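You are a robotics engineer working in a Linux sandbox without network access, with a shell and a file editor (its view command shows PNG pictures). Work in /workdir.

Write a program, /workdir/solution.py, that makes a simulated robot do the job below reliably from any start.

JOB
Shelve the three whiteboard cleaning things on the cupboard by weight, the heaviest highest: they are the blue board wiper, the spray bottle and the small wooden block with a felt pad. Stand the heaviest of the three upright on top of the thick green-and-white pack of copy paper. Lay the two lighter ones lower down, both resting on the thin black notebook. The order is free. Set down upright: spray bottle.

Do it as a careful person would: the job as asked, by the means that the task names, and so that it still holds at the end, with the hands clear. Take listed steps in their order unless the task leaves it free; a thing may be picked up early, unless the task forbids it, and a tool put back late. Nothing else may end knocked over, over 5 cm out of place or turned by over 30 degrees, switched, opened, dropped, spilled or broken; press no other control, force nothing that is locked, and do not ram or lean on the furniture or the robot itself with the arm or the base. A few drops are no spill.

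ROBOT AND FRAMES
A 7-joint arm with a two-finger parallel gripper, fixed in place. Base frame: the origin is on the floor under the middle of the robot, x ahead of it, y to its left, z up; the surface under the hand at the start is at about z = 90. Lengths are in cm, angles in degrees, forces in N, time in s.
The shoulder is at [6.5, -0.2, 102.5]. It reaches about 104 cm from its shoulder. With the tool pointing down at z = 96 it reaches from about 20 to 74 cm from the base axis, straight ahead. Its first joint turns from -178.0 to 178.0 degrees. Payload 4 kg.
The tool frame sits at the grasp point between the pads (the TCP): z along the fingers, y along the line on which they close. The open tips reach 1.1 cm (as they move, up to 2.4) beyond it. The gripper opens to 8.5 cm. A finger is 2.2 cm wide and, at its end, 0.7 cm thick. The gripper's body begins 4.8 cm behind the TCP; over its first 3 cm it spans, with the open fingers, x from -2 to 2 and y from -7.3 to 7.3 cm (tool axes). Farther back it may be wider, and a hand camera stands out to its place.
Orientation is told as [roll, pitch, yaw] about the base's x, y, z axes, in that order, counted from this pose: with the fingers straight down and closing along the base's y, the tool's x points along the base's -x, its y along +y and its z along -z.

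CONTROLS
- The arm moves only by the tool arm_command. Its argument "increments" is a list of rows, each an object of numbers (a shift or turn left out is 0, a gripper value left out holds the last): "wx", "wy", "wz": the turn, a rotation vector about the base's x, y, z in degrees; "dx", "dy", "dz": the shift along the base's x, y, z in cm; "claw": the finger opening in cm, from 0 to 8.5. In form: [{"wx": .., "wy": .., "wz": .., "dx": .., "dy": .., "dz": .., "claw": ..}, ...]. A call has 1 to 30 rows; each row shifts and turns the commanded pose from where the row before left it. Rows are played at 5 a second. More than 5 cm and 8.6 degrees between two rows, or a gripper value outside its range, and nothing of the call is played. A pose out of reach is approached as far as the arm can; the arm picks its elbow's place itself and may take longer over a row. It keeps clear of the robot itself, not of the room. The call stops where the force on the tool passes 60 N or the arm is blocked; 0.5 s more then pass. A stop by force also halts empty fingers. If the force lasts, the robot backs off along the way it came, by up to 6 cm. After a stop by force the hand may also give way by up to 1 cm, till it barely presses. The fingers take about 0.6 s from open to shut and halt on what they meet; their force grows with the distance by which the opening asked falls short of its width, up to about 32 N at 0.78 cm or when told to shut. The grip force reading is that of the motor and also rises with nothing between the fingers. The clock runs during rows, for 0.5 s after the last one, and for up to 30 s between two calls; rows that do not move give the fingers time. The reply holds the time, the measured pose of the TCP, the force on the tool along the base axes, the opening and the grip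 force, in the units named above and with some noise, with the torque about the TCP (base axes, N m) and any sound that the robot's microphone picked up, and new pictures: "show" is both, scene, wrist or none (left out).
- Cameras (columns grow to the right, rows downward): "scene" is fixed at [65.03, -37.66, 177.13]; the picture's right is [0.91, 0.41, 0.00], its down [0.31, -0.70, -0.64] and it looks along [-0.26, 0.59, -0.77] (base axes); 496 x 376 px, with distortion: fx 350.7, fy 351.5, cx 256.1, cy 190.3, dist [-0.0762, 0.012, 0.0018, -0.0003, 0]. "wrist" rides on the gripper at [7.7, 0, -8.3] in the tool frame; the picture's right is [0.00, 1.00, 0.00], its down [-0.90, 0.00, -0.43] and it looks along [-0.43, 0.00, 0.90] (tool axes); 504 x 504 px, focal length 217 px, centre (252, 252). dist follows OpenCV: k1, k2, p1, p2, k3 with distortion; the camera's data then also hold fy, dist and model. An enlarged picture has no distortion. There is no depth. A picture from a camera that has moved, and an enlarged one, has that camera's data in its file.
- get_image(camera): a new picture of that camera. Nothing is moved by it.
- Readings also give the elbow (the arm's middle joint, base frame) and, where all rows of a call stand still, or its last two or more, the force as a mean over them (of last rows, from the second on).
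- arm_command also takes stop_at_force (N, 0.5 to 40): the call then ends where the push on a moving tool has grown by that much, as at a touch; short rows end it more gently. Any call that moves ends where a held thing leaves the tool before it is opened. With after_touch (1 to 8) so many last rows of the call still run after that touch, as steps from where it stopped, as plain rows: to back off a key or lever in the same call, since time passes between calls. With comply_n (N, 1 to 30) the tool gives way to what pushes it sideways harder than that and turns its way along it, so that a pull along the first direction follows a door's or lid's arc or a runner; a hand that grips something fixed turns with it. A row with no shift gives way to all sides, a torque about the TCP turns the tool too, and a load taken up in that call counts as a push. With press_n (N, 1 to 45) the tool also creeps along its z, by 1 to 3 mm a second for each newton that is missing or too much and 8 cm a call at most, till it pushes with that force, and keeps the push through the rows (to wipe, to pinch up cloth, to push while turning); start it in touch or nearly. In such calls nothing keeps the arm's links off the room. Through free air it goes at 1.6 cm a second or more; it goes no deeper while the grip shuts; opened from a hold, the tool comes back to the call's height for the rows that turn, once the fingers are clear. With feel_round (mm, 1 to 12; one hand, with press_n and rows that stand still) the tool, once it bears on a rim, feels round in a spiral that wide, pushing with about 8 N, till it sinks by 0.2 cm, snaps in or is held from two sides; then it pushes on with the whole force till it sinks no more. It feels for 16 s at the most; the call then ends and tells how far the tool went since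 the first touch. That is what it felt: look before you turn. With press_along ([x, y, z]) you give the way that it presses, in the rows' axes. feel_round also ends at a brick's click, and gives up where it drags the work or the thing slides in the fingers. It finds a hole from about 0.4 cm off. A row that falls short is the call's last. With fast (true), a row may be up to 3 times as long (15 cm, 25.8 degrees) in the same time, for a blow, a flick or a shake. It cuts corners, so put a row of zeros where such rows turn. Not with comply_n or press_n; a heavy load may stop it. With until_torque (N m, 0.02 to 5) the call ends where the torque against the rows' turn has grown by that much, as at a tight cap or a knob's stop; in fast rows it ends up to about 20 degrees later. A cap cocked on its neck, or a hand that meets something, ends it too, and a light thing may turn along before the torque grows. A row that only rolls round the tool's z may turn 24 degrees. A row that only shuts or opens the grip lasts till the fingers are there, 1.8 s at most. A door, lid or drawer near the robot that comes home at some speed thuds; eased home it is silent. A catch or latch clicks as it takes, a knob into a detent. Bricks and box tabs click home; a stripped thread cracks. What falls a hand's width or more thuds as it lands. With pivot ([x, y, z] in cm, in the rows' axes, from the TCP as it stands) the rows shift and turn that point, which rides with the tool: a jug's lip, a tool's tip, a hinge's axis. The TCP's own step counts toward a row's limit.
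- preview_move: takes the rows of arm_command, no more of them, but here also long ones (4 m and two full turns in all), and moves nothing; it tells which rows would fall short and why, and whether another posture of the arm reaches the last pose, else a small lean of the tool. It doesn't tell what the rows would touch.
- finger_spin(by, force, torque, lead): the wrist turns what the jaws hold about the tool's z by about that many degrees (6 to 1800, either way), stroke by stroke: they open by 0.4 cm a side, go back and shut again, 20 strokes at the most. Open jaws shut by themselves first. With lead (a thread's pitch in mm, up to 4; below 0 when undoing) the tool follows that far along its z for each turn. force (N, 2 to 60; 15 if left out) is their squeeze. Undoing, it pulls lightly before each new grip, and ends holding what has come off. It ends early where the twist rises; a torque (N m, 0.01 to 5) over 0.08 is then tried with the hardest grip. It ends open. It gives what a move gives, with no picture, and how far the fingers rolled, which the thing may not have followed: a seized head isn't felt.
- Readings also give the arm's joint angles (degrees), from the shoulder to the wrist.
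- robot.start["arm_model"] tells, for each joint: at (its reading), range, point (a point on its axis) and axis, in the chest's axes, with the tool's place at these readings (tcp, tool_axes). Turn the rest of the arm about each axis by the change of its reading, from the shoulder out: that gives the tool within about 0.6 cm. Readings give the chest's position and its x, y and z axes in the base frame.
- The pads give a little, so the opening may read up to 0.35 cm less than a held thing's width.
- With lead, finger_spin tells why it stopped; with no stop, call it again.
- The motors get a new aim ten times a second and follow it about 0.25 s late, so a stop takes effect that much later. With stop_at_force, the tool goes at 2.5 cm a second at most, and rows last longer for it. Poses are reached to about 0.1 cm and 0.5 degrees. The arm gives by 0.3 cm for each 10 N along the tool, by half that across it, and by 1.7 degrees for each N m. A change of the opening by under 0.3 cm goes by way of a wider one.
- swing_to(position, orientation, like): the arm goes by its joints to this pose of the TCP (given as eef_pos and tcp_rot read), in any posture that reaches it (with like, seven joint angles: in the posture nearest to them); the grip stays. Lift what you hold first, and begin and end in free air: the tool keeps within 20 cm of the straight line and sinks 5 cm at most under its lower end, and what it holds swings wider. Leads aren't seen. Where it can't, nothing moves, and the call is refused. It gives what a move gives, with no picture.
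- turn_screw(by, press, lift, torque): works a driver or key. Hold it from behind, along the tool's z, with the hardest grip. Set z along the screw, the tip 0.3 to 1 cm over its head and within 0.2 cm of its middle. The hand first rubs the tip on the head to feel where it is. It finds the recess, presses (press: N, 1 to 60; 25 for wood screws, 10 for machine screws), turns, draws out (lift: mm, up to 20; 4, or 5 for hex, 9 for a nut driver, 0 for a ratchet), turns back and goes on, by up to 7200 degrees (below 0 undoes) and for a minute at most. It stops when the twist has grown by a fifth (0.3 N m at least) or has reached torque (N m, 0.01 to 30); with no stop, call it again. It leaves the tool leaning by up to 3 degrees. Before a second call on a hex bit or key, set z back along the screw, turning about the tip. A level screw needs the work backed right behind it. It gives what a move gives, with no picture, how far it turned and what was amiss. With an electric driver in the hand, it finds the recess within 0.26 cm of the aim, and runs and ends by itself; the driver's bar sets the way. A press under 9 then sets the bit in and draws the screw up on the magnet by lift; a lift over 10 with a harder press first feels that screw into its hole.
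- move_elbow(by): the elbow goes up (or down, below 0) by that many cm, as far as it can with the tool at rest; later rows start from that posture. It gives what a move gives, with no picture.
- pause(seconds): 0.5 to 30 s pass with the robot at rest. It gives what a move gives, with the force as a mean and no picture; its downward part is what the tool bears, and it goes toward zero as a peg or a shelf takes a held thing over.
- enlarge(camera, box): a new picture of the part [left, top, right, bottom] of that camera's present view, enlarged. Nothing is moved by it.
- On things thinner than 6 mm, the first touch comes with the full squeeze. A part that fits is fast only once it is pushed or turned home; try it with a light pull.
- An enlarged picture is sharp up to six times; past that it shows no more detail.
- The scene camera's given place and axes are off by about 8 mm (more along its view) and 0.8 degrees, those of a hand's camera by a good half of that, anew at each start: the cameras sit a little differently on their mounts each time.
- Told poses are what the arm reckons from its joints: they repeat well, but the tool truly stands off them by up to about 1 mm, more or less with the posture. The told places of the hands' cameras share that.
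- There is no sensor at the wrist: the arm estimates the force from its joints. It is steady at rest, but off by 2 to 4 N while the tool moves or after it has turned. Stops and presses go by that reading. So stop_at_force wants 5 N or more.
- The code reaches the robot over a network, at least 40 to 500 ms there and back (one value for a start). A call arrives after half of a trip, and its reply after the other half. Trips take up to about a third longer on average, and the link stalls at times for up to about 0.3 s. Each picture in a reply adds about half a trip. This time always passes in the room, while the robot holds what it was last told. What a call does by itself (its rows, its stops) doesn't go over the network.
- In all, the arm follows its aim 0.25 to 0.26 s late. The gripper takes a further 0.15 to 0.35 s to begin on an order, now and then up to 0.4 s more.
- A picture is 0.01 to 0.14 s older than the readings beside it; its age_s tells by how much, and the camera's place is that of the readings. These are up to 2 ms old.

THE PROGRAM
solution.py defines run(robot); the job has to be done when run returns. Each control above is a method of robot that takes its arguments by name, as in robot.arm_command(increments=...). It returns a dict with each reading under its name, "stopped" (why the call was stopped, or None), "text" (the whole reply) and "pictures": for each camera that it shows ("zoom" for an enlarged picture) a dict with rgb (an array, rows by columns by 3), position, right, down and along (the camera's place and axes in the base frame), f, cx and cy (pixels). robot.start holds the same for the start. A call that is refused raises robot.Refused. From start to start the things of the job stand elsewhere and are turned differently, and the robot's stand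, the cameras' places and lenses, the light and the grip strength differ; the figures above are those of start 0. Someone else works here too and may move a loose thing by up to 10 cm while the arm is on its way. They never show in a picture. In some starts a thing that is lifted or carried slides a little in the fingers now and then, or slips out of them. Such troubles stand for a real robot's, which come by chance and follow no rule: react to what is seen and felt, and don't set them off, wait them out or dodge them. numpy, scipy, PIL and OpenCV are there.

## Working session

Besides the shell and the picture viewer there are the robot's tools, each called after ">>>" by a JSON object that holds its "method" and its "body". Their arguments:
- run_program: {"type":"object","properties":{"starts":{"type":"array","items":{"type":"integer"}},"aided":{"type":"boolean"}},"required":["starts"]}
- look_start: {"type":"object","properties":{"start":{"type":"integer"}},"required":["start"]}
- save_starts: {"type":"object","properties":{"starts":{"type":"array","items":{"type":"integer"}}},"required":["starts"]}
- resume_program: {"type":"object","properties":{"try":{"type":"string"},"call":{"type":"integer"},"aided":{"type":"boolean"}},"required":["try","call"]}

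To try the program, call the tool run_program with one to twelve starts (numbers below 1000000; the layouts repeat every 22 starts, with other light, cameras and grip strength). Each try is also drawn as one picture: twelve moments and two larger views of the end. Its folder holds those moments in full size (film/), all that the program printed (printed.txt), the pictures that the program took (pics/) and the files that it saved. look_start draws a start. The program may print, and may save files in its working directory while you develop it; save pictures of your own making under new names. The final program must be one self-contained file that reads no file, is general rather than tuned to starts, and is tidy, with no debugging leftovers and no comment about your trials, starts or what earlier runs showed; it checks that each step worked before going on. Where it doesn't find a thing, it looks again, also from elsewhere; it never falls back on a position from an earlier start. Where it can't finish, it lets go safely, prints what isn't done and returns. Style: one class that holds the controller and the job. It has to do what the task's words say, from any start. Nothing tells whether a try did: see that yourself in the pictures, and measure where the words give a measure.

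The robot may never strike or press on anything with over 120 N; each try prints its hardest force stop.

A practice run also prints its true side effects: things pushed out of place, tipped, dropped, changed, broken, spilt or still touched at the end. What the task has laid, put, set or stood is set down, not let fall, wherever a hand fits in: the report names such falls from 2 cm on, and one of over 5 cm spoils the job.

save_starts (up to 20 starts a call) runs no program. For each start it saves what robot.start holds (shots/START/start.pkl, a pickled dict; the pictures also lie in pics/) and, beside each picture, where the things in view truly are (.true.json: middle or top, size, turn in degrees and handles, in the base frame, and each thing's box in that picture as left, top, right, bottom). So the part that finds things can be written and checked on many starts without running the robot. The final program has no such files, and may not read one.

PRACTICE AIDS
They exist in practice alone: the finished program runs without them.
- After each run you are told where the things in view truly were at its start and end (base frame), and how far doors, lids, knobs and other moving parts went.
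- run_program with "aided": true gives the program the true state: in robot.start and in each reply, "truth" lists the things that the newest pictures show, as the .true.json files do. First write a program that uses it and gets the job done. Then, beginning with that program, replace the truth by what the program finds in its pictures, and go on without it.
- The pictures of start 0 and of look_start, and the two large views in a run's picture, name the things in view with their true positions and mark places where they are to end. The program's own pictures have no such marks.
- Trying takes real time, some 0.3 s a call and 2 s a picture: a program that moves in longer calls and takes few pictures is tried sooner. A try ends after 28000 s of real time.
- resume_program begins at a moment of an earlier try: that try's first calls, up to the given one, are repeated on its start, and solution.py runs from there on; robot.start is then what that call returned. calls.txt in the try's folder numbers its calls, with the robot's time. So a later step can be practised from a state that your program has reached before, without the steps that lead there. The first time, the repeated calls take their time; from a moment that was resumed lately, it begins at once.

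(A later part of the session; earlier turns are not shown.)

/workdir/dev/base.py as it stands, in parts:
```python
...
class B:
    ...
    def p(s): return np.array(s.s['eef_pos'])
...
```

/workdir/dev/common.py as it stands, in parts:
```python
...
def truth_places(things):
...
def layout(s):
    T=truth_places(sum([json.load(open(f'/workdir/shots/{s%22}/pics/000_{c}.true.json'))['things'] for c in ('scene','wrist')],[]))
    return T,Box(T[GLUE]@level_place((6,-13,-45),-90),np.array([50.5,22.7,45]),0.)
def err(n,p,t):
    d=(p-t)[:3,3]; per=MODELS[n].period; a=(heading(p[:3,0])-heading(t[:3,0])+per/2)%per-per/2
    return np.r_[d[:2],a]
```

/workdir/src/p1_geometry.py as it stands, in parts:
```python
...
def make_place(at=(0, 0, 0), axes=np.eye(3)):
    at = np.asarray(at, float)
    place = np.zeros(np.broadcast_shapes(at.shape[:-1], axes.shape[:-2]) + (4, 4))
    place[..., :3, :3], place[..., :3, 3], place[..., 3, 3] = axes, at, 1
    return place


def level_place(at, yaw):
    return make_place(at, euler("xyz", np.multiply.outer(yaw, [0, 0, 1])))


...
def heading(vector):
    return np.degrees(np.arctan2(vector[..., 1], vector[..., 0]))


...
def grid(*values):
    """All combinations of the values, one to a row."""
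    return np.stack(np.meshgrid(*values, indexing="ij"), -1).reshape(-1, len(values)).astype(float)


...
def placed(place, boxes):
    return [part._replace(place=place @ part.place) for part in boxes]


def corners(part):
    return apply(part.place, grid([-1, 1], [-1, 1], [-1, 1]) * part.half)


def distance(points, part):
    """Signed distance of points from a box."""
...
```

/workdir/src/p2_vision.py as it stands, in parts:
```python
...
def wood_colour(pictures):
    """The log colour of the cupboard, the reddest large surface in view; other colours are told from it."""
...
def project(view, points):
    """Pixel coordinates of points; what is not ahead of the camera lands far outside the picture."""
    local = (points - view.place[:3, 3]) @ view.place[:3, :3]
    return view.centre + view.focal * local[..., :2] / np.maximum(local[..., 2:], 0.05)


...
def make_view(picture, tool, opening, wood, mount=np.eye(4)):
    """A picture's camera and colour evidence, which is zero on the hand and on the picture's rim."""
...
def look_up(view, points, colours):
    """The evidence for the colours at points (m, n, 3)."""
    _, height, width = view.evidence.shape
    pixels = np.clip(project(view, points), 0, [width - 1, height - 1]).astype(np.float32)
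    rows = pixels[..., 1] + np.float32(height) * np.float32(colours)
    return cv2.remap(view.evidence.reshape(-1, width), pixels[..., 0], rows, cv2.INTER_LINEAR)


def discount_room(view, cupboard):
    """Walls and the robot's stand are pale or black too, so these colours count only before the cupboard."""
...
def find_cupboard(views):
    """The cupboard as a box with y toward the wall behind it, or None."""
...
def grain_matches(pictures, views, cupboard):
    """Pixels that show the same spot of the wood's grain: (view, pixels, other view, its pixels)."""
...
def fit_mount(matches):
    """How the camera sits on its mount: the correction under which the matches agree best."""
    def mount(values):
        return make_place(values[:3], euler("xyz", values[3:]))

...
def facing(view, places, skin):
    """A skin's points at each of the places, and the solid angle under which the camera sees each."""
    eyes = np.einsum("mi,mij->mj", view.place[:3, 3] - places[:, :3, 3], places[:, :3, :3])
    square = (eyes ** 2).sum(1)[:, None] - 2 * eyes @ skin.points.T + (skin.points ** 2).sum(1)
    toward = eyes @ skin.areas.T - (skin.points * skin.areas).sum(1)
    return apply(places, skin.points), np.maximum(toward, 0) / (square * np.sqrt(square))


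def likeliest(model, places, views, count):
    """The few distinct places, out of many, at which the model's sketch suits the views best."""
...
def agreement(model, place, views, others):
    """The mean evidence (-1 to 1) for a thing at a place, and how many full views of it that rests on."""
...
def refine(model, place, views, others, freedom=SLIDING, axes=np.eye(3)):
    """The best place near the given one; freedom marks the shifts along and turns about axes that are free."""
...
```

```bash
cd /workdir && cat src/p3_plan.py; cat dev/common.py dev/tp.py dev/tv.py dev/base.py
```

```text
# ---------------------------------------------------------------------------------------- planning

STAND_OFF, LIFT, ROOMY = 10.0, 3.5, 3.0
UP = np.array([0, 0, 1.0, 0, 0, 0])

Grip = namedtuple("Grip", "pose opening width score")
Load = namedtuple("Load", "name seat width")


def backed_off(poses, by):
    """The poses drawn back along their fingers."""
    poses = np.array(poses, float)
    poses[..., :3] -= by * tool_place(poses)[..., :3, 2]
    return poses


def way_in(poses):
    """Tool places on the straight way in to each pose, and on the lift above it."""
    steps = [backed_off(poses, by) for by in (0, 1.5, 3, 5, 7.5, STAND_OFF)]
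    return tool_place(steps + [poses + LIFT / 2 * UP, poses + LIFT * UP])


def reach(places, obstacles):
    """Per column of places, the least room in the joints; negative where the forearm comes near something."""
    joints, elbows = posture(places)
    return np.minimum(joint_room(joints), 10 * (forearm_clearance(places, elbows, obstacles) - 1.5)).min(0)


def upright(place):
    return place[2, 2] > 0.95


def slab_grips(name, place):
    """Ways to take a box across its narrower side: poses, its width, and how much each is liked."""
    hull = placed(place, [MODELS[name].hull])[0]
    vertical = np.abs(hull.place[2, :3]).argmax()
    across, along = sorted(set(range(3)) - {vertical}, key=lambda axis: hull.half[axis])
    width, spare = 2 * hull.half[across], hull.half[along] - 1.7
    shift, flip, roll, tilt = grid(np.linspace(-spare, spare, 7), [0, 180], [0, -5, 5, -10, 10, -15, 15],
                                   [0, -10, 10, -20, 20, -30, 30, 45]).T
    poses = np.column_stack([hull.place[:3, 3] + np.outer(shift, hull.place[:3, along]),
                             heading(hull.place[:3, along]) + flip, roll, tilt])
    poses = backed_off(poses, 1.0)
    balls = hand_balls(width)
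    lowest = (apply(tool_place(poses), balls[:, :3])[..., 2] - balls[:, 3]).min(1)
    poses[:, 2] += hull.place[2, 3] - hull.half[vertical] + 0.4 - lowest
    return poses, np.full(len(poses), width), -0.09 * np.abs(roll) - 0.012 * np.abs(tilt - 5) - 0.1 * shift ** 2


def bottle_grips(place):
    """Ways to take the bottle, by the flats of its head or by the neck under its collar, never by the trigger."""
    yaw, tilt = grid([0, 180], [-20, -10, 0, 10, 20, 30, 40, 50, 60, 70]).T
    height = np.maximum(18.8 + 2.35 * np.cos(np.radians(tilt)) + 1.1 * np.sin(np.radians(np.abs(tilt))), 20.9)
    head = np.column_stack([0 * yaw, 0 * yaw, height, yaw, 0 * yaw, tilt])
    yaw, tilt = grid(range(0, 360, 10), [60, 70, 80, 90]).T
    neck = np.column_stack([0 * yaw, 0 * yaw, 16.25 - 1.1 / np.sin(np.radians(tilt)), yaw, 0 * yaw, tilt])
    neck = np.vstack([backed_off(neck, 0.4), backed_off(neck, 1.0)])
    poses = tool_pose(place @ tool_place(np.vstack([head, neck])))
    counts = [len(head), len(neck) // 2, len(neck) // 2]
    return poses, np.repeat([2.4, 2.7, 2.7], counts), np.repeat([0, -0.3, -0.5], counts)


def rank_grips(name, place, obstacles):
    """The grips on a thing that the arm reaches with the hand clear of all else, best first."""
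    poses, widths, liking = bottle_grips(place) if name == BOTTLE else slab_grips(name, place)
    poses = tool_pose(tool_place(poses))
    room = reach(way_in(poses), obstacles)
    parts, grips = placed(place, MODELS[name].parts), []
    for width in np.unique(widths[room > 0]):
        some = (room > 0) & (widths == width)
        way, plays = way_in(poses[some]), np.array([0.55, 0.8, 1.1, 1.6, 2.4])
        openings = np.minimum(width + 2 * plays, OPEN)
        around = np.array([clearance(way, hand_balls(opening), obstacles).min(0) for opening in openings])
        own = np.array([clearance(way[:6], hand_balls(opening), parts).min(0) for opening in openings])
        if name == BOTTLE:
            own = np.minimum(own, 2 * clearance(way[0], hand_balls(width), parts[2:4]))
        scores = (2 * np.sqrt(np.clip(around, 0, ROOMY)) + 1.5 * np.sqrt(np.clip(own, 0, 1.6)) + 0.01 * plays[:, None]
                  + np.minimum(room[some], 15) / 15 + liking[some])
        scores[(around < 0.3) | (own < 0.35)] = -np.inf
        grips += [Grip(pose, openings[best], width, score)
                  for pose, best, score in zip(poses[some], scores.argmax(0), scores.max(0)) if score > -np.inf]
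    return sorted(grips, key=lambda grip: -grip.score)


def inset(places, name, shelf, shelf_place):
    """How far inside the shelf's edges a thing lies at each of the places."""
    foot = corners(MODELS[name].parts[-1])
    local = apply(np.linalg.inv(shelf_place) @ places, foot)[..., :2]
    return (MODELS[shelf].hull.half[:2] - np.abs(local)).min((-1, -2))


def shelf_spots(name, rest, shelf_place, leave_room):
    """Places for a thing on its shelf, and how much each is liked."""
    shelf = SHELF[name]
    half = MODELS[shelf].hull.half
    if name == BOTTLE:
        spots = grid(np.arange(-10, 11, 2.5), np.arange(-6, 7, 2), [2 * half[2]], range(0, 360, 15))
    else:
        spots = grid(np.arange(-6, 6.5, 1), np.arange(-4, 4.5, 1), [2 * half[2]], range(0, 360, 15))
    places = shelf_place @ level_place(spots[:, :3], spots[:, 3]) @ rest
    inside = inset(places, name, shelf, shelf_place)
    if name == BOTTLE:
        liking = 0.4 * np.minimum(inside - 5, 0) - 0.05 * length(spots[:, :2])
    else:
        liking = 1.2 * np.minimum(inside - 2, 0) + 0.1 * np.minimum(inside - 4, 0)
    if leave_room:
        along = apply(np.linalg.inv(shelf_place) @ places, corners(MODELS[name].hull))[..., 0]
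        liking += 0.6 * np.minimum(np.maximum(along.min(1), -along.max(1)) - 2.3, 0)
    usable = inside > (2 if name == BOTTLE else 0.5)
    return places[usable], liking[usable]


def best_release(load, spots, liking, obstacles, start):
    """The best pose and opening for setting the load down at one of the spots, or None; scores are at most 0."""
    poses = tool_pose(spots @ np.linalg.inv(load.seat))
    room = reach(way_in(poses)[[0, 5, 7]], obstacles)
    twist = poses[:, 3] - heading(poses[:, :3] - SHOULDER) - start[3] + heading(start[:3] - SHOULDER)
    scores = liking + np.minimum(room - 15, 0) / 12 - 0.003 * np.abs(twist)
    order = [index for index in np.argsort(-scores) if room[index] > 0]
    best = None
    for first in range(0, len(order), 80):
        some = order[first:first + 80]
        if best and best.score >= scores[some[0]]:
            break
        own = clearance(spots[some], fill_with_balls(MODELS[load.name].parts), obstacles)
        around = clearance(way_in(poses[some]), hand_balls(min(load.width + 2, OPEN)), obstacles).min(0)
        gap = np.minimum(own, around)
        total = np.where(gap > 0.5, scores[some] + 0.6 * np.minimum(gap - ROOMY, 0), -np.inf)
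        if total.max() > (best.score if best else -np.inf):
            best = Grip(poses[some][total.argmax()], min(load.width + 2, OPEN), load.width, total.max())
    return best


def strides(poses):
    """The lengths of the steps between poses, with turning counted as travel of the hand."""
    steps = np.diff(poses, axis=-2)
    return np.hypot(length(steps[..., :3]), 0.15 * length(steps[..., 3:]))


def plan_route(start, goal, opening, load, obstacles, cupboard):
    """Waypoints from start to goal that keep the hand and its load clear and in reach, or None.

    A load is kept low and over the cupboard, and is taken round tall things rather than over them.
    """
    balls = hand_balls(opening)
    if load:
        carried = fill_with_balls(placed(load.seat, MODELS[load.name].parts))
        balls = np.vstack([balls, carried])
    tall = [part._replace(half=part.half + [0, 0, 99]) for part in obstacles if part.half[2] > 4]
    everything = obstacles + [cupboard]
    end_gaps = clearance(tool_place([start, goal]), balls, everything)
    least_room = min(reach(tool_place([[start], [goal]]), obstacles)[0] - 1, 0)

    def judge(routes, samples):
        """The cost of each route, and whether it may be driven."""
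        legs = np.linspace(routes[:, :-1], routes[:, 1:], samples, endpoint=False, axis=2)
        poses = np.concatenate([legs.reshape(len(routes), -1, 6), routes[:, -1:]], axis=1)
        steps, places = strides(poses), tool_place(poses[:, 1:])
        gone = np.cumsum(steps, axis=1)
        gaps = clearance(places, balls, everything)
        wanted, needed = (np.minimum(np.minimum(end_gaps[0] + rate * gone, end_gaps[1] + rate * (gone[:, -1:] - gone)),
                                     most) for rate, most in ((0.4, ROOMY), (0.05, 1.5)))
        room = reach(places[None], obstacles)
        wound = (np.abs(np.diff(posture(places)[0], axis=1)) > 120).any((1, 2))
        toll = 1 + 3 * np.maximum(wanted - gaps, 0) + 60 * np.maximum(needed - gaps, 0)
        toll += 0.1 * np.maximum(8 - room, 0) + 6 * np.maximum(least_room + 1 - room, 0)
        if load:
            middle = apply(places, carried[:, :3].mean(0)[None])[..., 0, :]
            edge = distance(middle, cupboard._replace(half=cupboard.half + [0, 0, 99]))
            over = np.min([distance(middle, part) for part in tall], axis=0)
            toll += 0.25 * (middle[..., 2] - TOP) + 1.5 * np.maximum(edge + 8, 0) + 2 * np.maximum(7 - over, 0)
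        fit = (gaps > needed - 0.25).all(1) & (room > least_room).all(1) & ~wound
        return (toll * steps).sum(1) + 1e4 * wound, fit, (wanted - gaps).max(1)

    direct = np.array([start, goal])
    _, fit, squeeze = judge(direct[None], 80)
    if fit[0] and squeeze[0] < 0.5 and (not load or strides(direct)[0] < 15):
        return direct
    rng = np.random.default_rng()
    spread = np.outer([0, 1, 1, 1, 0], [8, 8, 6, 25, 0, 0] if load else [8, 8, 8, 25, 3, 12])
    for _ in range(3):
        routes = np.linspace(start, goal, 5) + np.zeros((6, 1, 1))
        routes[2:, 1], routes[2:, 3] = start, goal
        for route, height in zip(routes[1:], (26, 0, 14, 20, 28)):
            route[1:4, 2] = np.maximum(route[1:4, 2], TOP + height)
        for size in (1.5, 1.2, 1, 0.8, 0.6, 0.5, 0.4, 0.3, 0.2, 0.15, 0.1):
            noise = size * spread * rng.normal(size=(42, 5, 6)) * (rng.random((42, 5, 1)) < 0.6)
            routes = np.vstack([routes, np.repeat(routes, 7, axis=0) + noise])
            routes = routes[np.unique(judge(routes, 8)[0], return_index=True)[1][:6]]
        choices = [routes[0][[0, *kept, 4]] for count in range(4) for kept in combinations((1, 2, 3), count)]
        verdicts = [judge(route[None], 120 // (len(route) - 1)) for route in choices]
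        costs = [cost[0] * (1 + 0.03 * len(route)) if fit[0] else np.inf
                 for route, (cost, fit, _) in zip(choices, verdicts)]
        if min(costs) < np.inf:
            return choices[np.argmin(costs)]
    return None


import pickle,sys,time,json,glob
exec(''.join(open(f).read() for f in sorted(glob.glob('/workdir/src/p*.py'))))
np.set_printoptions(precision=2,suppress=True,linewidth=220)
def truth_places(things):
    out={}
    for t in things:
        n=t['name']; 
        if 'yaw' not in t: continue
        at=np.r_[t['centre'][:2],t['foot_top_z'][0]]
        if n=='alcohol spray bottle': out[BOTTLE]=level_place(at,t['yaw']+180)@make_place((-0.85,0,0))
        if n=='ream of paper': out[PACK]=level_place(at,t['yaw'])
        if n=='notebook': out[NOTEBOOK]=level_place(at,t['yaw']+90)
        if n=='board wiper': out[WIPER]=level_place(at,t['yaw'])
        if n=='felt cleaning block': out[BLOCK]=level_place(at,t['yaw'])
        if n=='glue stick':
            out[GLUE]=g=level_place(at,t['yaw']); out[BOOKS]=g@level_place((9.0,18.3,0),-90)
    return out
def layout(s):
    T=truth_places(sum([json.load(open(f'/workdir/shots/{s%22}/pics/000_{c}.true.json'))['things'] for c in ('scene','wrist')],[]))
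    return T,Box(T[GLUE]@level_place((6,-13,-45),-90),np.array([50.5,22.7,45]),0.)
def err(n,p,t):
    d=(p-t)[:3,3]; per=MODELS[n].period; a=(heading(p[:3,0])-heading(t[:3,0])+per/2)%per-per/2
    return np.r_[d[:2],a]
from common import *
for s in map(int,sys.argv[1:]) if len(sys.argv)>1 else range(22):
    W,cup=layout(s); wall=placed(cup.place,[box((-150,23.2,0),(150,40,150))])
    cur=np.array([35,35,127,50,0,22.])
    for n in SHELF:
        t0=time.time()
        ob=lambda *ex:ROBOT_BODY+wall+[placed(W[k],[MODELS[k].hull])[0] for k in W if k not in ex]
        G=rank_grips(n,W[n],ob(n)); spots=shelf_spots(n,np.eye(4),W[SHELF[n]],n==WIPER); best=None
        for g in G[:60]:
            if best and g.score<=best[0]: break
            load=Load(n,np.linalg.inv(tool_place(g.pose*[1,1,1,1,0,1]))@W[n],g.width)
            r=best_release(load,*spots,ob(n,SHELF[n]),g.pose)
            if r and (not best or g.score+r.score>best[0]): best=(g.score+r.score,g,r,load)
        if not best: print(s,n,'NONE',len(G)); continue
        _,g,r,load=best; t1=time.time()
        a=plan_route(cur,backed_off(g.pose,STAND_OFF),g.opening,None,ob(),cup)
        b=plan_route(g.pose+LIFT*UP,r.pose+LIFT*UP,g.width,load,ob(n),cup)
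        c=clearance(way_in(g.pose),hand_balls(g.opening),ob(n)).min()
        W[n]=tool_place(r.pose)@load.seat; cur=backed_off(r.pose,STAND_OFF)
        print(s,n[-5:],len(G),'w%.1f o%.1f'%(g.width,g.opening),g.pose[3:].round(),'clr %.1f room %.0f lean %.0f| rel %.1f in %.1f |'%(c,reach(way_in(g.pose),ob(n)),posture(way_in(g.pose))[0][:,1].min(),r.score,inset(W[n],n,SHELF[n],W[SHELF[n]])),None if a is None else len(a),None if b is None else (len(b),round(float(b[:,2].max()-g.pose[2]),1)),'t %.1f %.1f'%(t1-t0,time.time()-t1))
import pickle,sys,time
exec(open('/workdir/src/p1_geometry.py').read()+open('/workdir/src/p2_vision.py').read())
np.set_printoptions(precision=2,suppress=True,linewidth=220)
def truth_places(things):
    out={}
    for t in things:
        n=t['name']; 
        if 'yaw' not in t: continue
        at=np.r_[t['centre'][:2],t['foot_top_z'][0]]
        if n=='alcohol spray bottle': out[BOTTLE]=level_place(at,t['yaw']+180)@make_place((-0.85,0,0))
        if n=='ream of paper': out[PACK]=level_place(at,t['yaw'])
        if n=='notebook': out[NOTEBOOK]=level_place(at,t['yaw']+90)
        if n=='board wiper': out[WIPER]=level_place(at,t['yaw'])
        if n=='felt cleaning block': out[BLOCK]=level_place(at,t['yaw'])
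        if n=='glue stick':
            out[GLUE]=g=level_place(at,t['yaw']); out[BOOKS]=g@level_place((9.0,18.3,0),-90); out[CUPBOARD]=g@level_place((6,-13,0),-90)
    return out
def err(n,p,t):
    d=(p-t)[:3,3]; per=MODELS[n].period; a=(heading(p[:3,0])-heading(t[:3,0])+per/2)%per-per/2
    return np.r_[d[:2],a]
if __name__=='__main__':
  for s in [0,1,2,3,5,6,8,10,12,13,18]:
    L=pickle.load(open(f'runs/007_start{s}/log.pkl','rb')); T=truth_places(L[0]['truth']); t0=time.time()
    wood=wood_colour(L); mk=lambda m:[make_view(p,make_place(p['tcp'],p['R']),8.5,wood,m) for p in L]
    V=mk(np.eye(4))
    g=grid(np.arange(0,80,4),np.arange(-60,70,4),[TOP],np.arange(0,180,10)); M=MODELS[CUPBOARD]
    cup=likeliest(M,level_place(g[:,:3],g[:,3]),V[1:],1)[0]
    for _ in range(2): cup=refine(M,cup,V[1:],[])
    m=grain_matches(L,V,cup); mount=fit_mount(m); V=mk(mount)[1:]
    print(s,wood,sum(len(x[1]) for x in m),sum(len(x[1]) for x in m[:4]),mount[:3,3],Rotation.from_matrix(mount[:3,:3]).as_rotvec(degrees=True),round(time.time()-t0,1))
    W={}
    for n,M in MODELS.items():
        if n==CUPBOARD: continue
        st=float(np.clip(M.hull.half[:2].min()*0.7,1,3))
        g=grid(np.arange(-50,50,st),np.arange(-22,22,st),[0],np.arange(0,M.period,20))
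        oth=[b for k in W for b in placed(W[k],MODELS[k].parts)]
        c=[refine(M,p,V,oth) for p in likeliest(M,cup@level_place(g[:,:3],g[:,3]),V,4)]
        W[n]=max(c,key=lambda p:np.prod(agreement(M,p,V,oth)))
    W[CUPBOARD]=cup; o=''
    for n in W:
        oth=[b for k in W if k not in(n,CUPBOARD) for b in placed(W[k],MODELS[k].parts)]
        W[n]=refine(MODELS[n],W[n],V,oth); e=err(n,W[n],T[n]); a=agreement(MODELS[n],W[n],V,oth); o+=' %s %.1f %.1f %.0f (%.2f)'%(n[:4],*e,a[0])
    print('   ',o,round(time.time()-t0,1))
import numpy as np, cv2, pickle, os, time
from scipy.spatial.transform import Rotation as Rot
np.set_printoptions(precision=2,suppress=True,linewidth=200)
DOWN=np.diag([-1.,1,-1])
def rot(axis,deg): return Rot.from_rotvec(np.radians(deg)*np.asarray(axis,float)/np.linalg.norm(axis)).as_matrix()
def tool(az,tilt=0,roll=0):
    "camera side toward azimuth az; fingers tilt toward az"
    return rot([0,0,1],az)@rot([0,1,0],-tilt)@rot([1,0,0],roll)@rot([0,0,1],180)@DOWN
class B:
    def __init__(s,robot):
        s.r=robot; s.s=robot.start; s.log=[]
    @property
    def p(s): return np.array(s.s['eef_pos'])
    @property
    def R(s): return Rot.from_euler('xyz',s.s['tcp_rot'],degrees=True).as_matrix()@DOWN
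    def rows(s,p,R,step=3,turn=7):
        d=np.array(p)-s.p; w=np.degrees(Rot.from_matrix(R@s.R.T).as_rotvec())
        n=max(1,int(np.ceil(max(np.linalg.norm(d)/step,np.linalg.norm(w)/turn))))
        return [dict(zip(['dx','dy','dz','wx','wy','wz'],map(float,np.r_[d,w]/n))) for _ in range(n)]
    def go(s,p,R=None,step=3,turn=7,**k):
        rows=s.rows(p,s.R if R is None else R,step,turn)
        for i in range(0,len(rows),30):
            s.s=s.r.arm_command(increments=rows[i:i+30],**k)
            if s.s['stopped']: print('STOP',s.s['stopped']); break
        if getattr(s,'verbose',0): print('go',np.array(p),'->',s.p,s.s['tcp_rot'],s.s['joint angles'],s.s['ft_force'],s.s['clock'])
    def claw(s,w):
        s.s=s.r.arm_command(increments=[{'claw':w}]); print('claw',w,s.s['grip_width'],s.s['grip_force'],s.s['stopped'])
    def pic(s,cam='wrist',box=None,tag=''):
        r=s.r.get_image(camera=cam) if box is None else s.r.enlarge(camera=cam,box=[int(b) for b in box])
        p=dict(list(r['pictures'].values())[0]); p.update(cam=cam,box=box,tag=tag,tcp=s.p,R=s.R,truth=r.get('truth'),grip=s.s['grip_width'],q=s.s['joint angles'])
        s.log.append(p); s.last=r; return p
    def zoom_at(s,cam,P,size,tag=''):
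        c=s.r.start['pictures']['scene'] if cam=='scene' else s.log[-1]
        d=np.array(P)-c['position']; z=d@c['along']; u=c['cx']+c['f']*(d@c['right'])/z; v=c['cy']+c['f']*(d@c['down'])/z; h=size/2*c['f']/z
        H,W=c['rgb'].shape[:2]
        u=np.clip(u,h,W-h); v=np.clip(v,h,H-h)
        return s.pic(cam,[u-h,v-h,u+h,v+h],tag)
    def save(s): pickle.dump(s.log,open('log.pkl','wb'))
```

```bash
cd /workdir && cat > dev/tv.py <<'EOF'
from common import *
for s in [0,1,2,3,5,6,8,10,12,13,18]:
    L=pickle.load(open(f'/workdir/runs/007_start{s}/log.pkl','rb')); T=truth_places(L[0]['truth']); t0=time.time()
    tc=layout(s)[1]
    wood=wood_colour(L); mk=lambda m:[make_view(p,make_place(p['tcp'],p['R']),8.5,wood,m) for p in L]
    V=mk(np.eye(4)); cup=find_cupboard(V)
    m=grain_matches(L,V,cup); mount=fit_mount(m); V=mk(mount); cup=find_cupboard(V); V=V[1:]
    for v in V: discount_room(v,cup)
    rel=np.linalg.inv(tc.place)@cup.place
    print(s,sum(len(x[1]) for x in m),mount[:3,3],Rotation.from_matrix(mount[:3,:3]).as_rotvec(degrees=True),'cup',rel[:2,3],heading(rel[:3,0]).round(1),cup.half,round(time.time()-t0,1))
    W={}
    for n,M in MODELS.items():
        st=float(np.clip(M.hull.half[:2].min()*0.7,1,3))
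        g=grid(np.arange(-cup.half[0],cup.half[0],st),np.arange(-cup.half[1],cup.half[1],st),cup.half[2:],np.arange(0,M.period,20))
        oth=[b for k in W for b in placed(W[k],MODELS[k].parts)]
        P=cup.place@level_place(g[:,:3],g[:,3])
        if oth: P=P[np.min([distance((P@M.hull.place)[:,:3,3],b) for b in oth],axis=0)>M.hull.half.min()-0.6]
        c=[refine(M,p,V,oth) for p in likeliest(M,P,V,4)]
        W[n]=max(c,key=lambda p:np.prod(agreement(M,p,V,oth)))
    o=''
    for n in W:
        oth=[b for k in W if k!=n for b in placed(W[k],MODELS[k].parts)]
        W[n]=refine(MODELS[n],W[n],V,oth); e=err(n,W[n],T[n]); a=agreement(MODELS[n],W[n],V,oth); o+=' %s %.1f %.1f %.0f (%.2f %.1f)'%(n[:4],*e,*a)
    print('   ',o,round(time.time()-t0,1))
EOF
cd dev && python3 tv.py
```

```text
0 249 [-0.11 -0.05  1.49] [-0.08  0.14  0.14] cup [1.07 0.4 ] -0.0 [49.85 22.8  45.  ] 1.2
     pack 0.2 -0.2 -0 (0.72 2.6) note -0.3 0.1 -1 (0.83 3.8) book 56.0 -52.8 132 (0.31 1.4) spra -0.1 -0.2 1 (0.73 2.9) boar 0.0 0.1 -1 (0.65 3.0) glue -0.0 -0.0 0 (0.41 4.0) felt 0.2 0.1 1 (0.55 3.0) 9.3
1 330 [ 0.14 -0.12  0.21] [ 0.04 -0.33 -0.53] cup [  1.25 -10.91] -0.0 [50.03 34.12 45.  ] 1.1
     pack 0.6 -0.4 -0 (0.71 2.0) note 0.2 -0.3 -1 (0.81 2.8) book 0.1 0.3 2 (0.33 2.4) spra 0.0 -0.3 -1 (0.67 2.4) boar 0.0 0.0 -0 (0.71 3.0) glue -0.1 -0.1 -0 (0.48 3.0) felt 0.1 0.1 3 (0.44 3.3) 10.2
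2 500 [-0.22  0.46 -0.15] [ 0.18 -0.13 -0.16] cup [ 1.07 -2.96] -0.0 [49.85 26.16 45.  ] 1.1
     pack -0.2 -0.4 0 (0.81 1.4) note -0.1 -0.2 -2 (0.77 3.1) book 35.4 -54.8 167 (0.27 1.6) spra 0.0 -0.2 4 (0.58 1.8) boar 0.2 -0.3 1 (0.69 2.7) glue -0.0 -0.2 0 (0.46 3.0) felt 0.2 0.0 -0 (0.28 3.5) 11.3
3 522 [ 0.41 -0.02  0.79] [0.03 0.4  0.14] cup [0.89 0.75] -0.0 [50.03 22.8  45.  ] 1.7
     pack 0.2 -0.1 -1 (0.79 2.4) note -0.2 -0.3 -0 (0.83 3.9) book 47.8 -47.4 140 (0.22 2.5) spra -0.0 0.1 1 (0.45 3.0) boar -0.2 -0.0 1 (0.67 3.6) glue -0.1 0.2 0 (0.39 3.6) felt -0.0 0.2 1 (0.73 2.1) 11.9
5 430 [-0.05  0.21  0.07] [-0.38  0.85  0.25] cup [1.07 0.54] -0.0 [49.5 22.8 45. ] 1.6
     pack 0.2 0.3 -0 (0.60 2.6) note 0.1 0.3 -1 (0.82 3.9) book 51.0 -56.6 120 (0.36 2.4) spra -0.2 -0.2 -0 (0.72 2.3) boar -0.0 -0.2 0 (0.70 1.7) glue -0.2 0.1 0 (0.35 3.0) felt 0.1 0.5 0 (0.49 2.0) 11.4
6 649 [-0.4  -0.31  1.55] [-0.56  0.83 -0.15] cup [ 0.5  -9.05] -0.0 [49.5  32.25 45.  ] 1.7
     pack -0.4 -0.3 -2 (0.75 1.6) note 0.2 0.2 -1 (0.80 2.5) book -9.2 -66.2 93 (0.39 1.8) spra 0.0 -0.2 -2 (0.66 2.9) boar 0.0 -0.1 1 (0.63 2.9) glue -0.0 -0.0 -0 (0.31 3.1) felt -0.0 0.1 2 (0.51 2.5) 12.9
8 213 [-0.27  0.26 -0.45] [ 0.12 -0.59  0.22] cup [-0.59  0.47] -0.0 [48.26 22.8  45.  ] 1.4
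     pack 0.3 -0.3 0 (0.74 1.8) note 0.2 -0.2 -1 (0.86 3.9) book 32.0 -52.0 95 (0.66 1.7) spra -0.1 -0.2 1 (0.64 3.2) boar 0.1 0.0 -1 (0.67 3.0) glue -0.0 -0.1 -0 (0.46 3.2) felt 0.2 0.1 -1 (0.66 2.0) 10.2
10 541 [0.28 0.15 0.65] [-0.24  0.28 -0.07] cup [ 1.18 -4.27] -0.0 [50.03 27.4  45.  ] 1.2
     pack 0.2 0.2 -0 (0.68 1.8) note -0.4 0.2 -0 (0.80 3.6) book 50.6 -52.2 134 (0.52 1.2) spra 0.2 0.3 7 (0.61 1.4) boar 0.1 -0.0 -1 (0.59 2.7) glue -0.2 -0.1 0 (0.55 3.0) felt 0.3 0.1 -2 (0.55 3.0) 8.8
12 688 [ 0.26 -0.12  0.09] [0.3  0.15 0.49] cup [1.   0.65] -0.0 [49.85 22.63 45.  ] 1.5
     pack 0.0 -0.5 -1 (0.81 2.3) note 0.0 -0.2 -0 (0.81 3.1) book 41.5 -53.0 115 (0.34 2.3) spra -0.1 -0.3 -1 (0.56 3.3) boar 0.0 -0.1 -0 (0.65 4.0) glue -0.0 -0.0 -0 (0.47 4.0) felt 0.1 0.3 2 (0.65 3.0) 8.7
13 285 [0.26 0.21 1.41] [ 0.11 -0.37 -0.18] cup [ 0.75 -1.3 ] -0.0 [49.75 24.5  45.  ] 1.0
     pack 0.5 -0.2 -0 (0.66 1.6) note 0.1 0.3 -1 (0.83 3.7) book 0.4 -0.0 -0 (0.33 3.0) spra 0.1 -0.2 -2 (0.55 2.6) boar -0.0 -0.1 -2 (0.63 2.0) glue -13.7 19.6 0 (0.53 2.0) felt 0.5 0.0 0 (0.65 2.7) 9.8
18 574 [0.1  0.15 0.36] [-0.05 -0.34 -0.15] cup [ 1.18 -8.55] -0.0 [50.03 31.82 45.  ] 1.4
     pack 0.2 -0.3 0 (0.80 2.6) note 0.1 -0.2 -0 (0.78 3.2) book 48.0 -52.3 112 (0.46 1.8) spra -0.2 -0.2 2 (0.45 3.3) boar -0.1 -0.0 -0 (0.60 2.3) glue -8.1 2.1 -0 (0.42 3.0) felt 0.0 0.2 -0 (0.61 4.0) 11.7
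```

```bash
cd /workdir/dev && cat > viz.py <<'EOF'
from common import *
COL={WOOD:(200,160,110),AMBER:(255,160,0),TEAL:(0,220,220),BLUE:(0,60,255),GREEN:(0,200,0),RED:(255,0,0),PALE:(255,255,255),BLACK:(90,90,90)}
def label(v):
    out=np.zeros(v.evidence.shape[1:]+(3,),np.uint8)
    for k,c in COL.items(): out[v.evidence[k]>0.1]=c
    return out
def draw(img,v,n,p,c=(255,0,255)):
    for b in placed(p,MODELS[n].parts):
        px=project(v,corners(b))
        for i in range(8):
            for j in (1,2,4):
                if i&j==0: cv2.line(img,tuple(np.clip(px[i],-2000,2000).astype(int).tolist()),tuple(np.clip(px[i|j],-2000,2000).astype(int).tolist()),c,1)
def dots(img,v,n,p):
    M=MODELS[n]; pts,w=facing(v,p[None],M.skin)
    for q,ww,c in zip(project(v,pts[0]),w[0],M.skin.colours):
        if ww>0 and 0<q[0]<503 and 0<q[1]<503: img[int(q[1]),int(q[0])]=COL[c]
if __name__=='__main__':
  rows=[]
  for s in map(int,sys.argv[1:]):
    L=pickle.load(open(f'/workdir/runs/007_start{s}/log.pkl','rb')); T=truth_places(L[0]['truth'])
    wood=wood_colour(L); V=[make_view(p,make_place(p['tcp'],p['R']),8.5,wood) for p in L]
    cup=layout(s)[1]
    for v in V: discount_room(v,cup)
    ims=[p['rgb'].copy() for p in L]
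    for im,v in zip(ims,V): dots(im,v,BOOKS,T[BOOKS])
    print([np.round(agreement(MODELS[BOOKS],T[BOOKS],[v],[]),2) for v in V])
    rows+=[np.hstack(ims[2:]),np.hstack([label(v) for v in V[2:]])]
  cv2.imwrite('/workdir/my/viz.png',np.vstack(rows)[...,::-1])
EOF
python3 viz.py 0 18
```

```text
[array([0.05, 0.22]), array([-0.1,  1. ]), array([0.08, 1.  ]), array([-0.,  1.]), array([-0.94,  0.03])]
[array([0.11, 0.21]), array([0.17, 1.  ]), array([0.22, 1.  ]), array([0.33, 1.  ]), array([0.78, 0.04])]
```

View /workdir/my/viz.png

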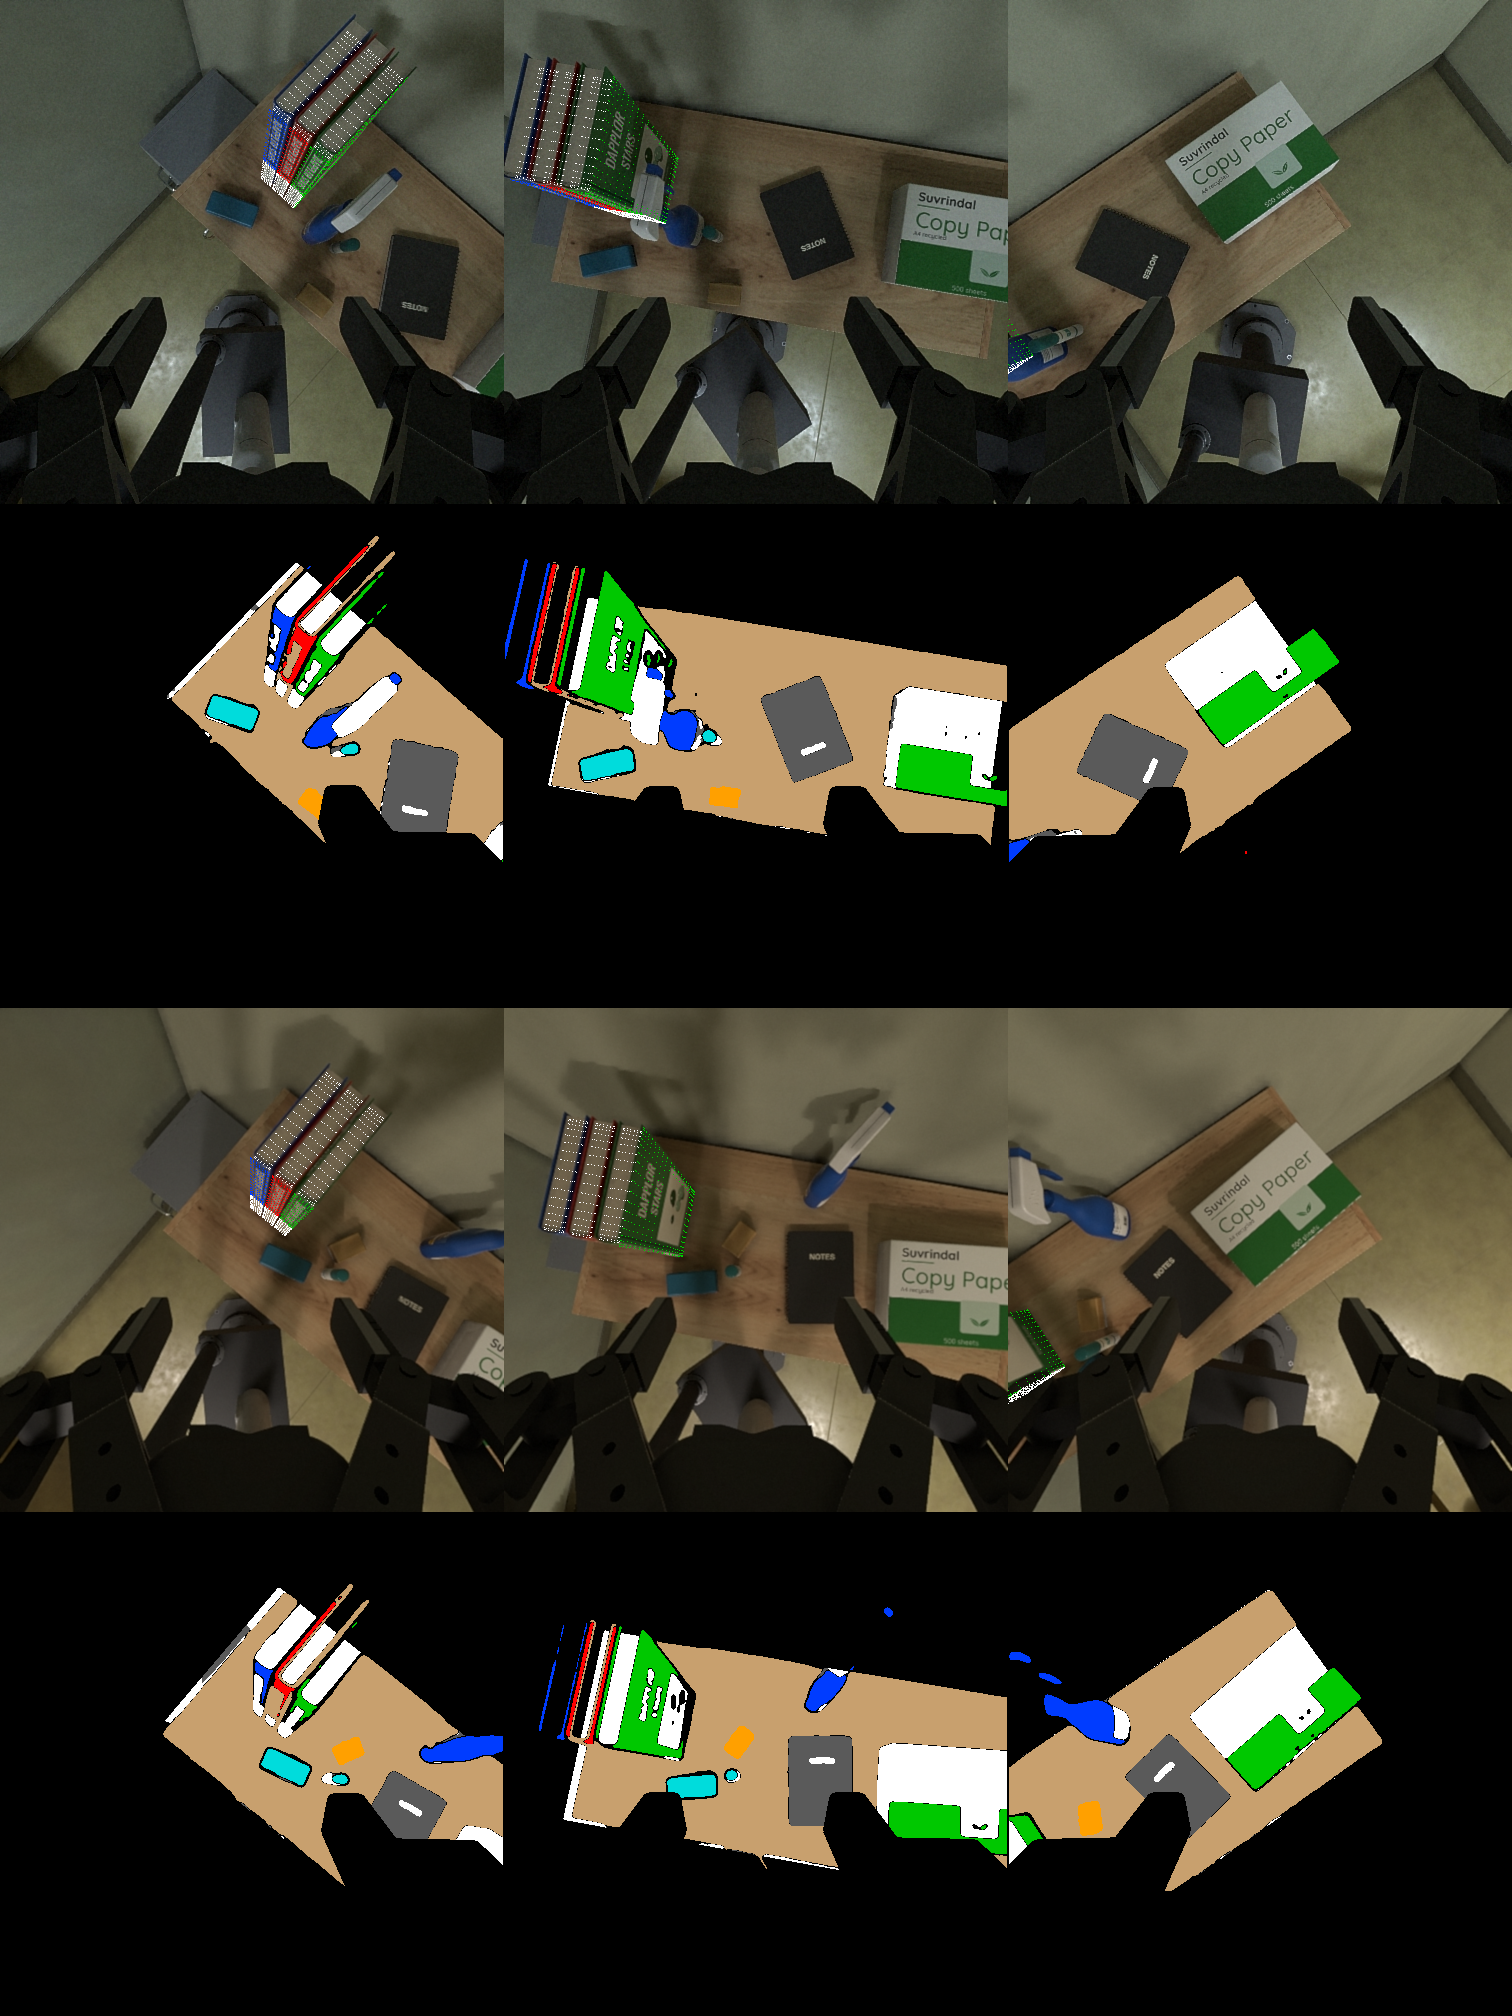

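```bash
cd /workdir/dev && cat > viz2.py <<'EOF'
from viz import *
rows=[]
for s in map(int,sys.argv[1:]):
    L=pickle.load(open(f'/workdir/runs/007_start{s}/log.pkl','rb'))
    wood=wood_colour(L); V=[make_view(p,make_place(p['tcp'],p['R']),8.5,wood) for p in L]
    axis = np.arange(-110, 110, 0.5)
    plane = grid(axis, axis, [TOP]).reshape(len(axis), len(axis), 3)
    cnt=sum(look_up(view, plane, WOOD) > 0.1 for view in V)
    im=cv2.resize(np.dstack([(cnt*50).astype(np.uint8)]*3),(300,300))
    rows+=[np.hstack([cv2.resize(x,(300,300)) for x in (L[0]['rgb'],label(V[0]),L[1]['rgb'],label(V[1]))]+[im])]
cv2.imwrite('/workdir/my/viz.png',np.vstack(rows)[...,::-1])
EOF
python3 viz2.py 1 6 18
```

```text
(no output)
```

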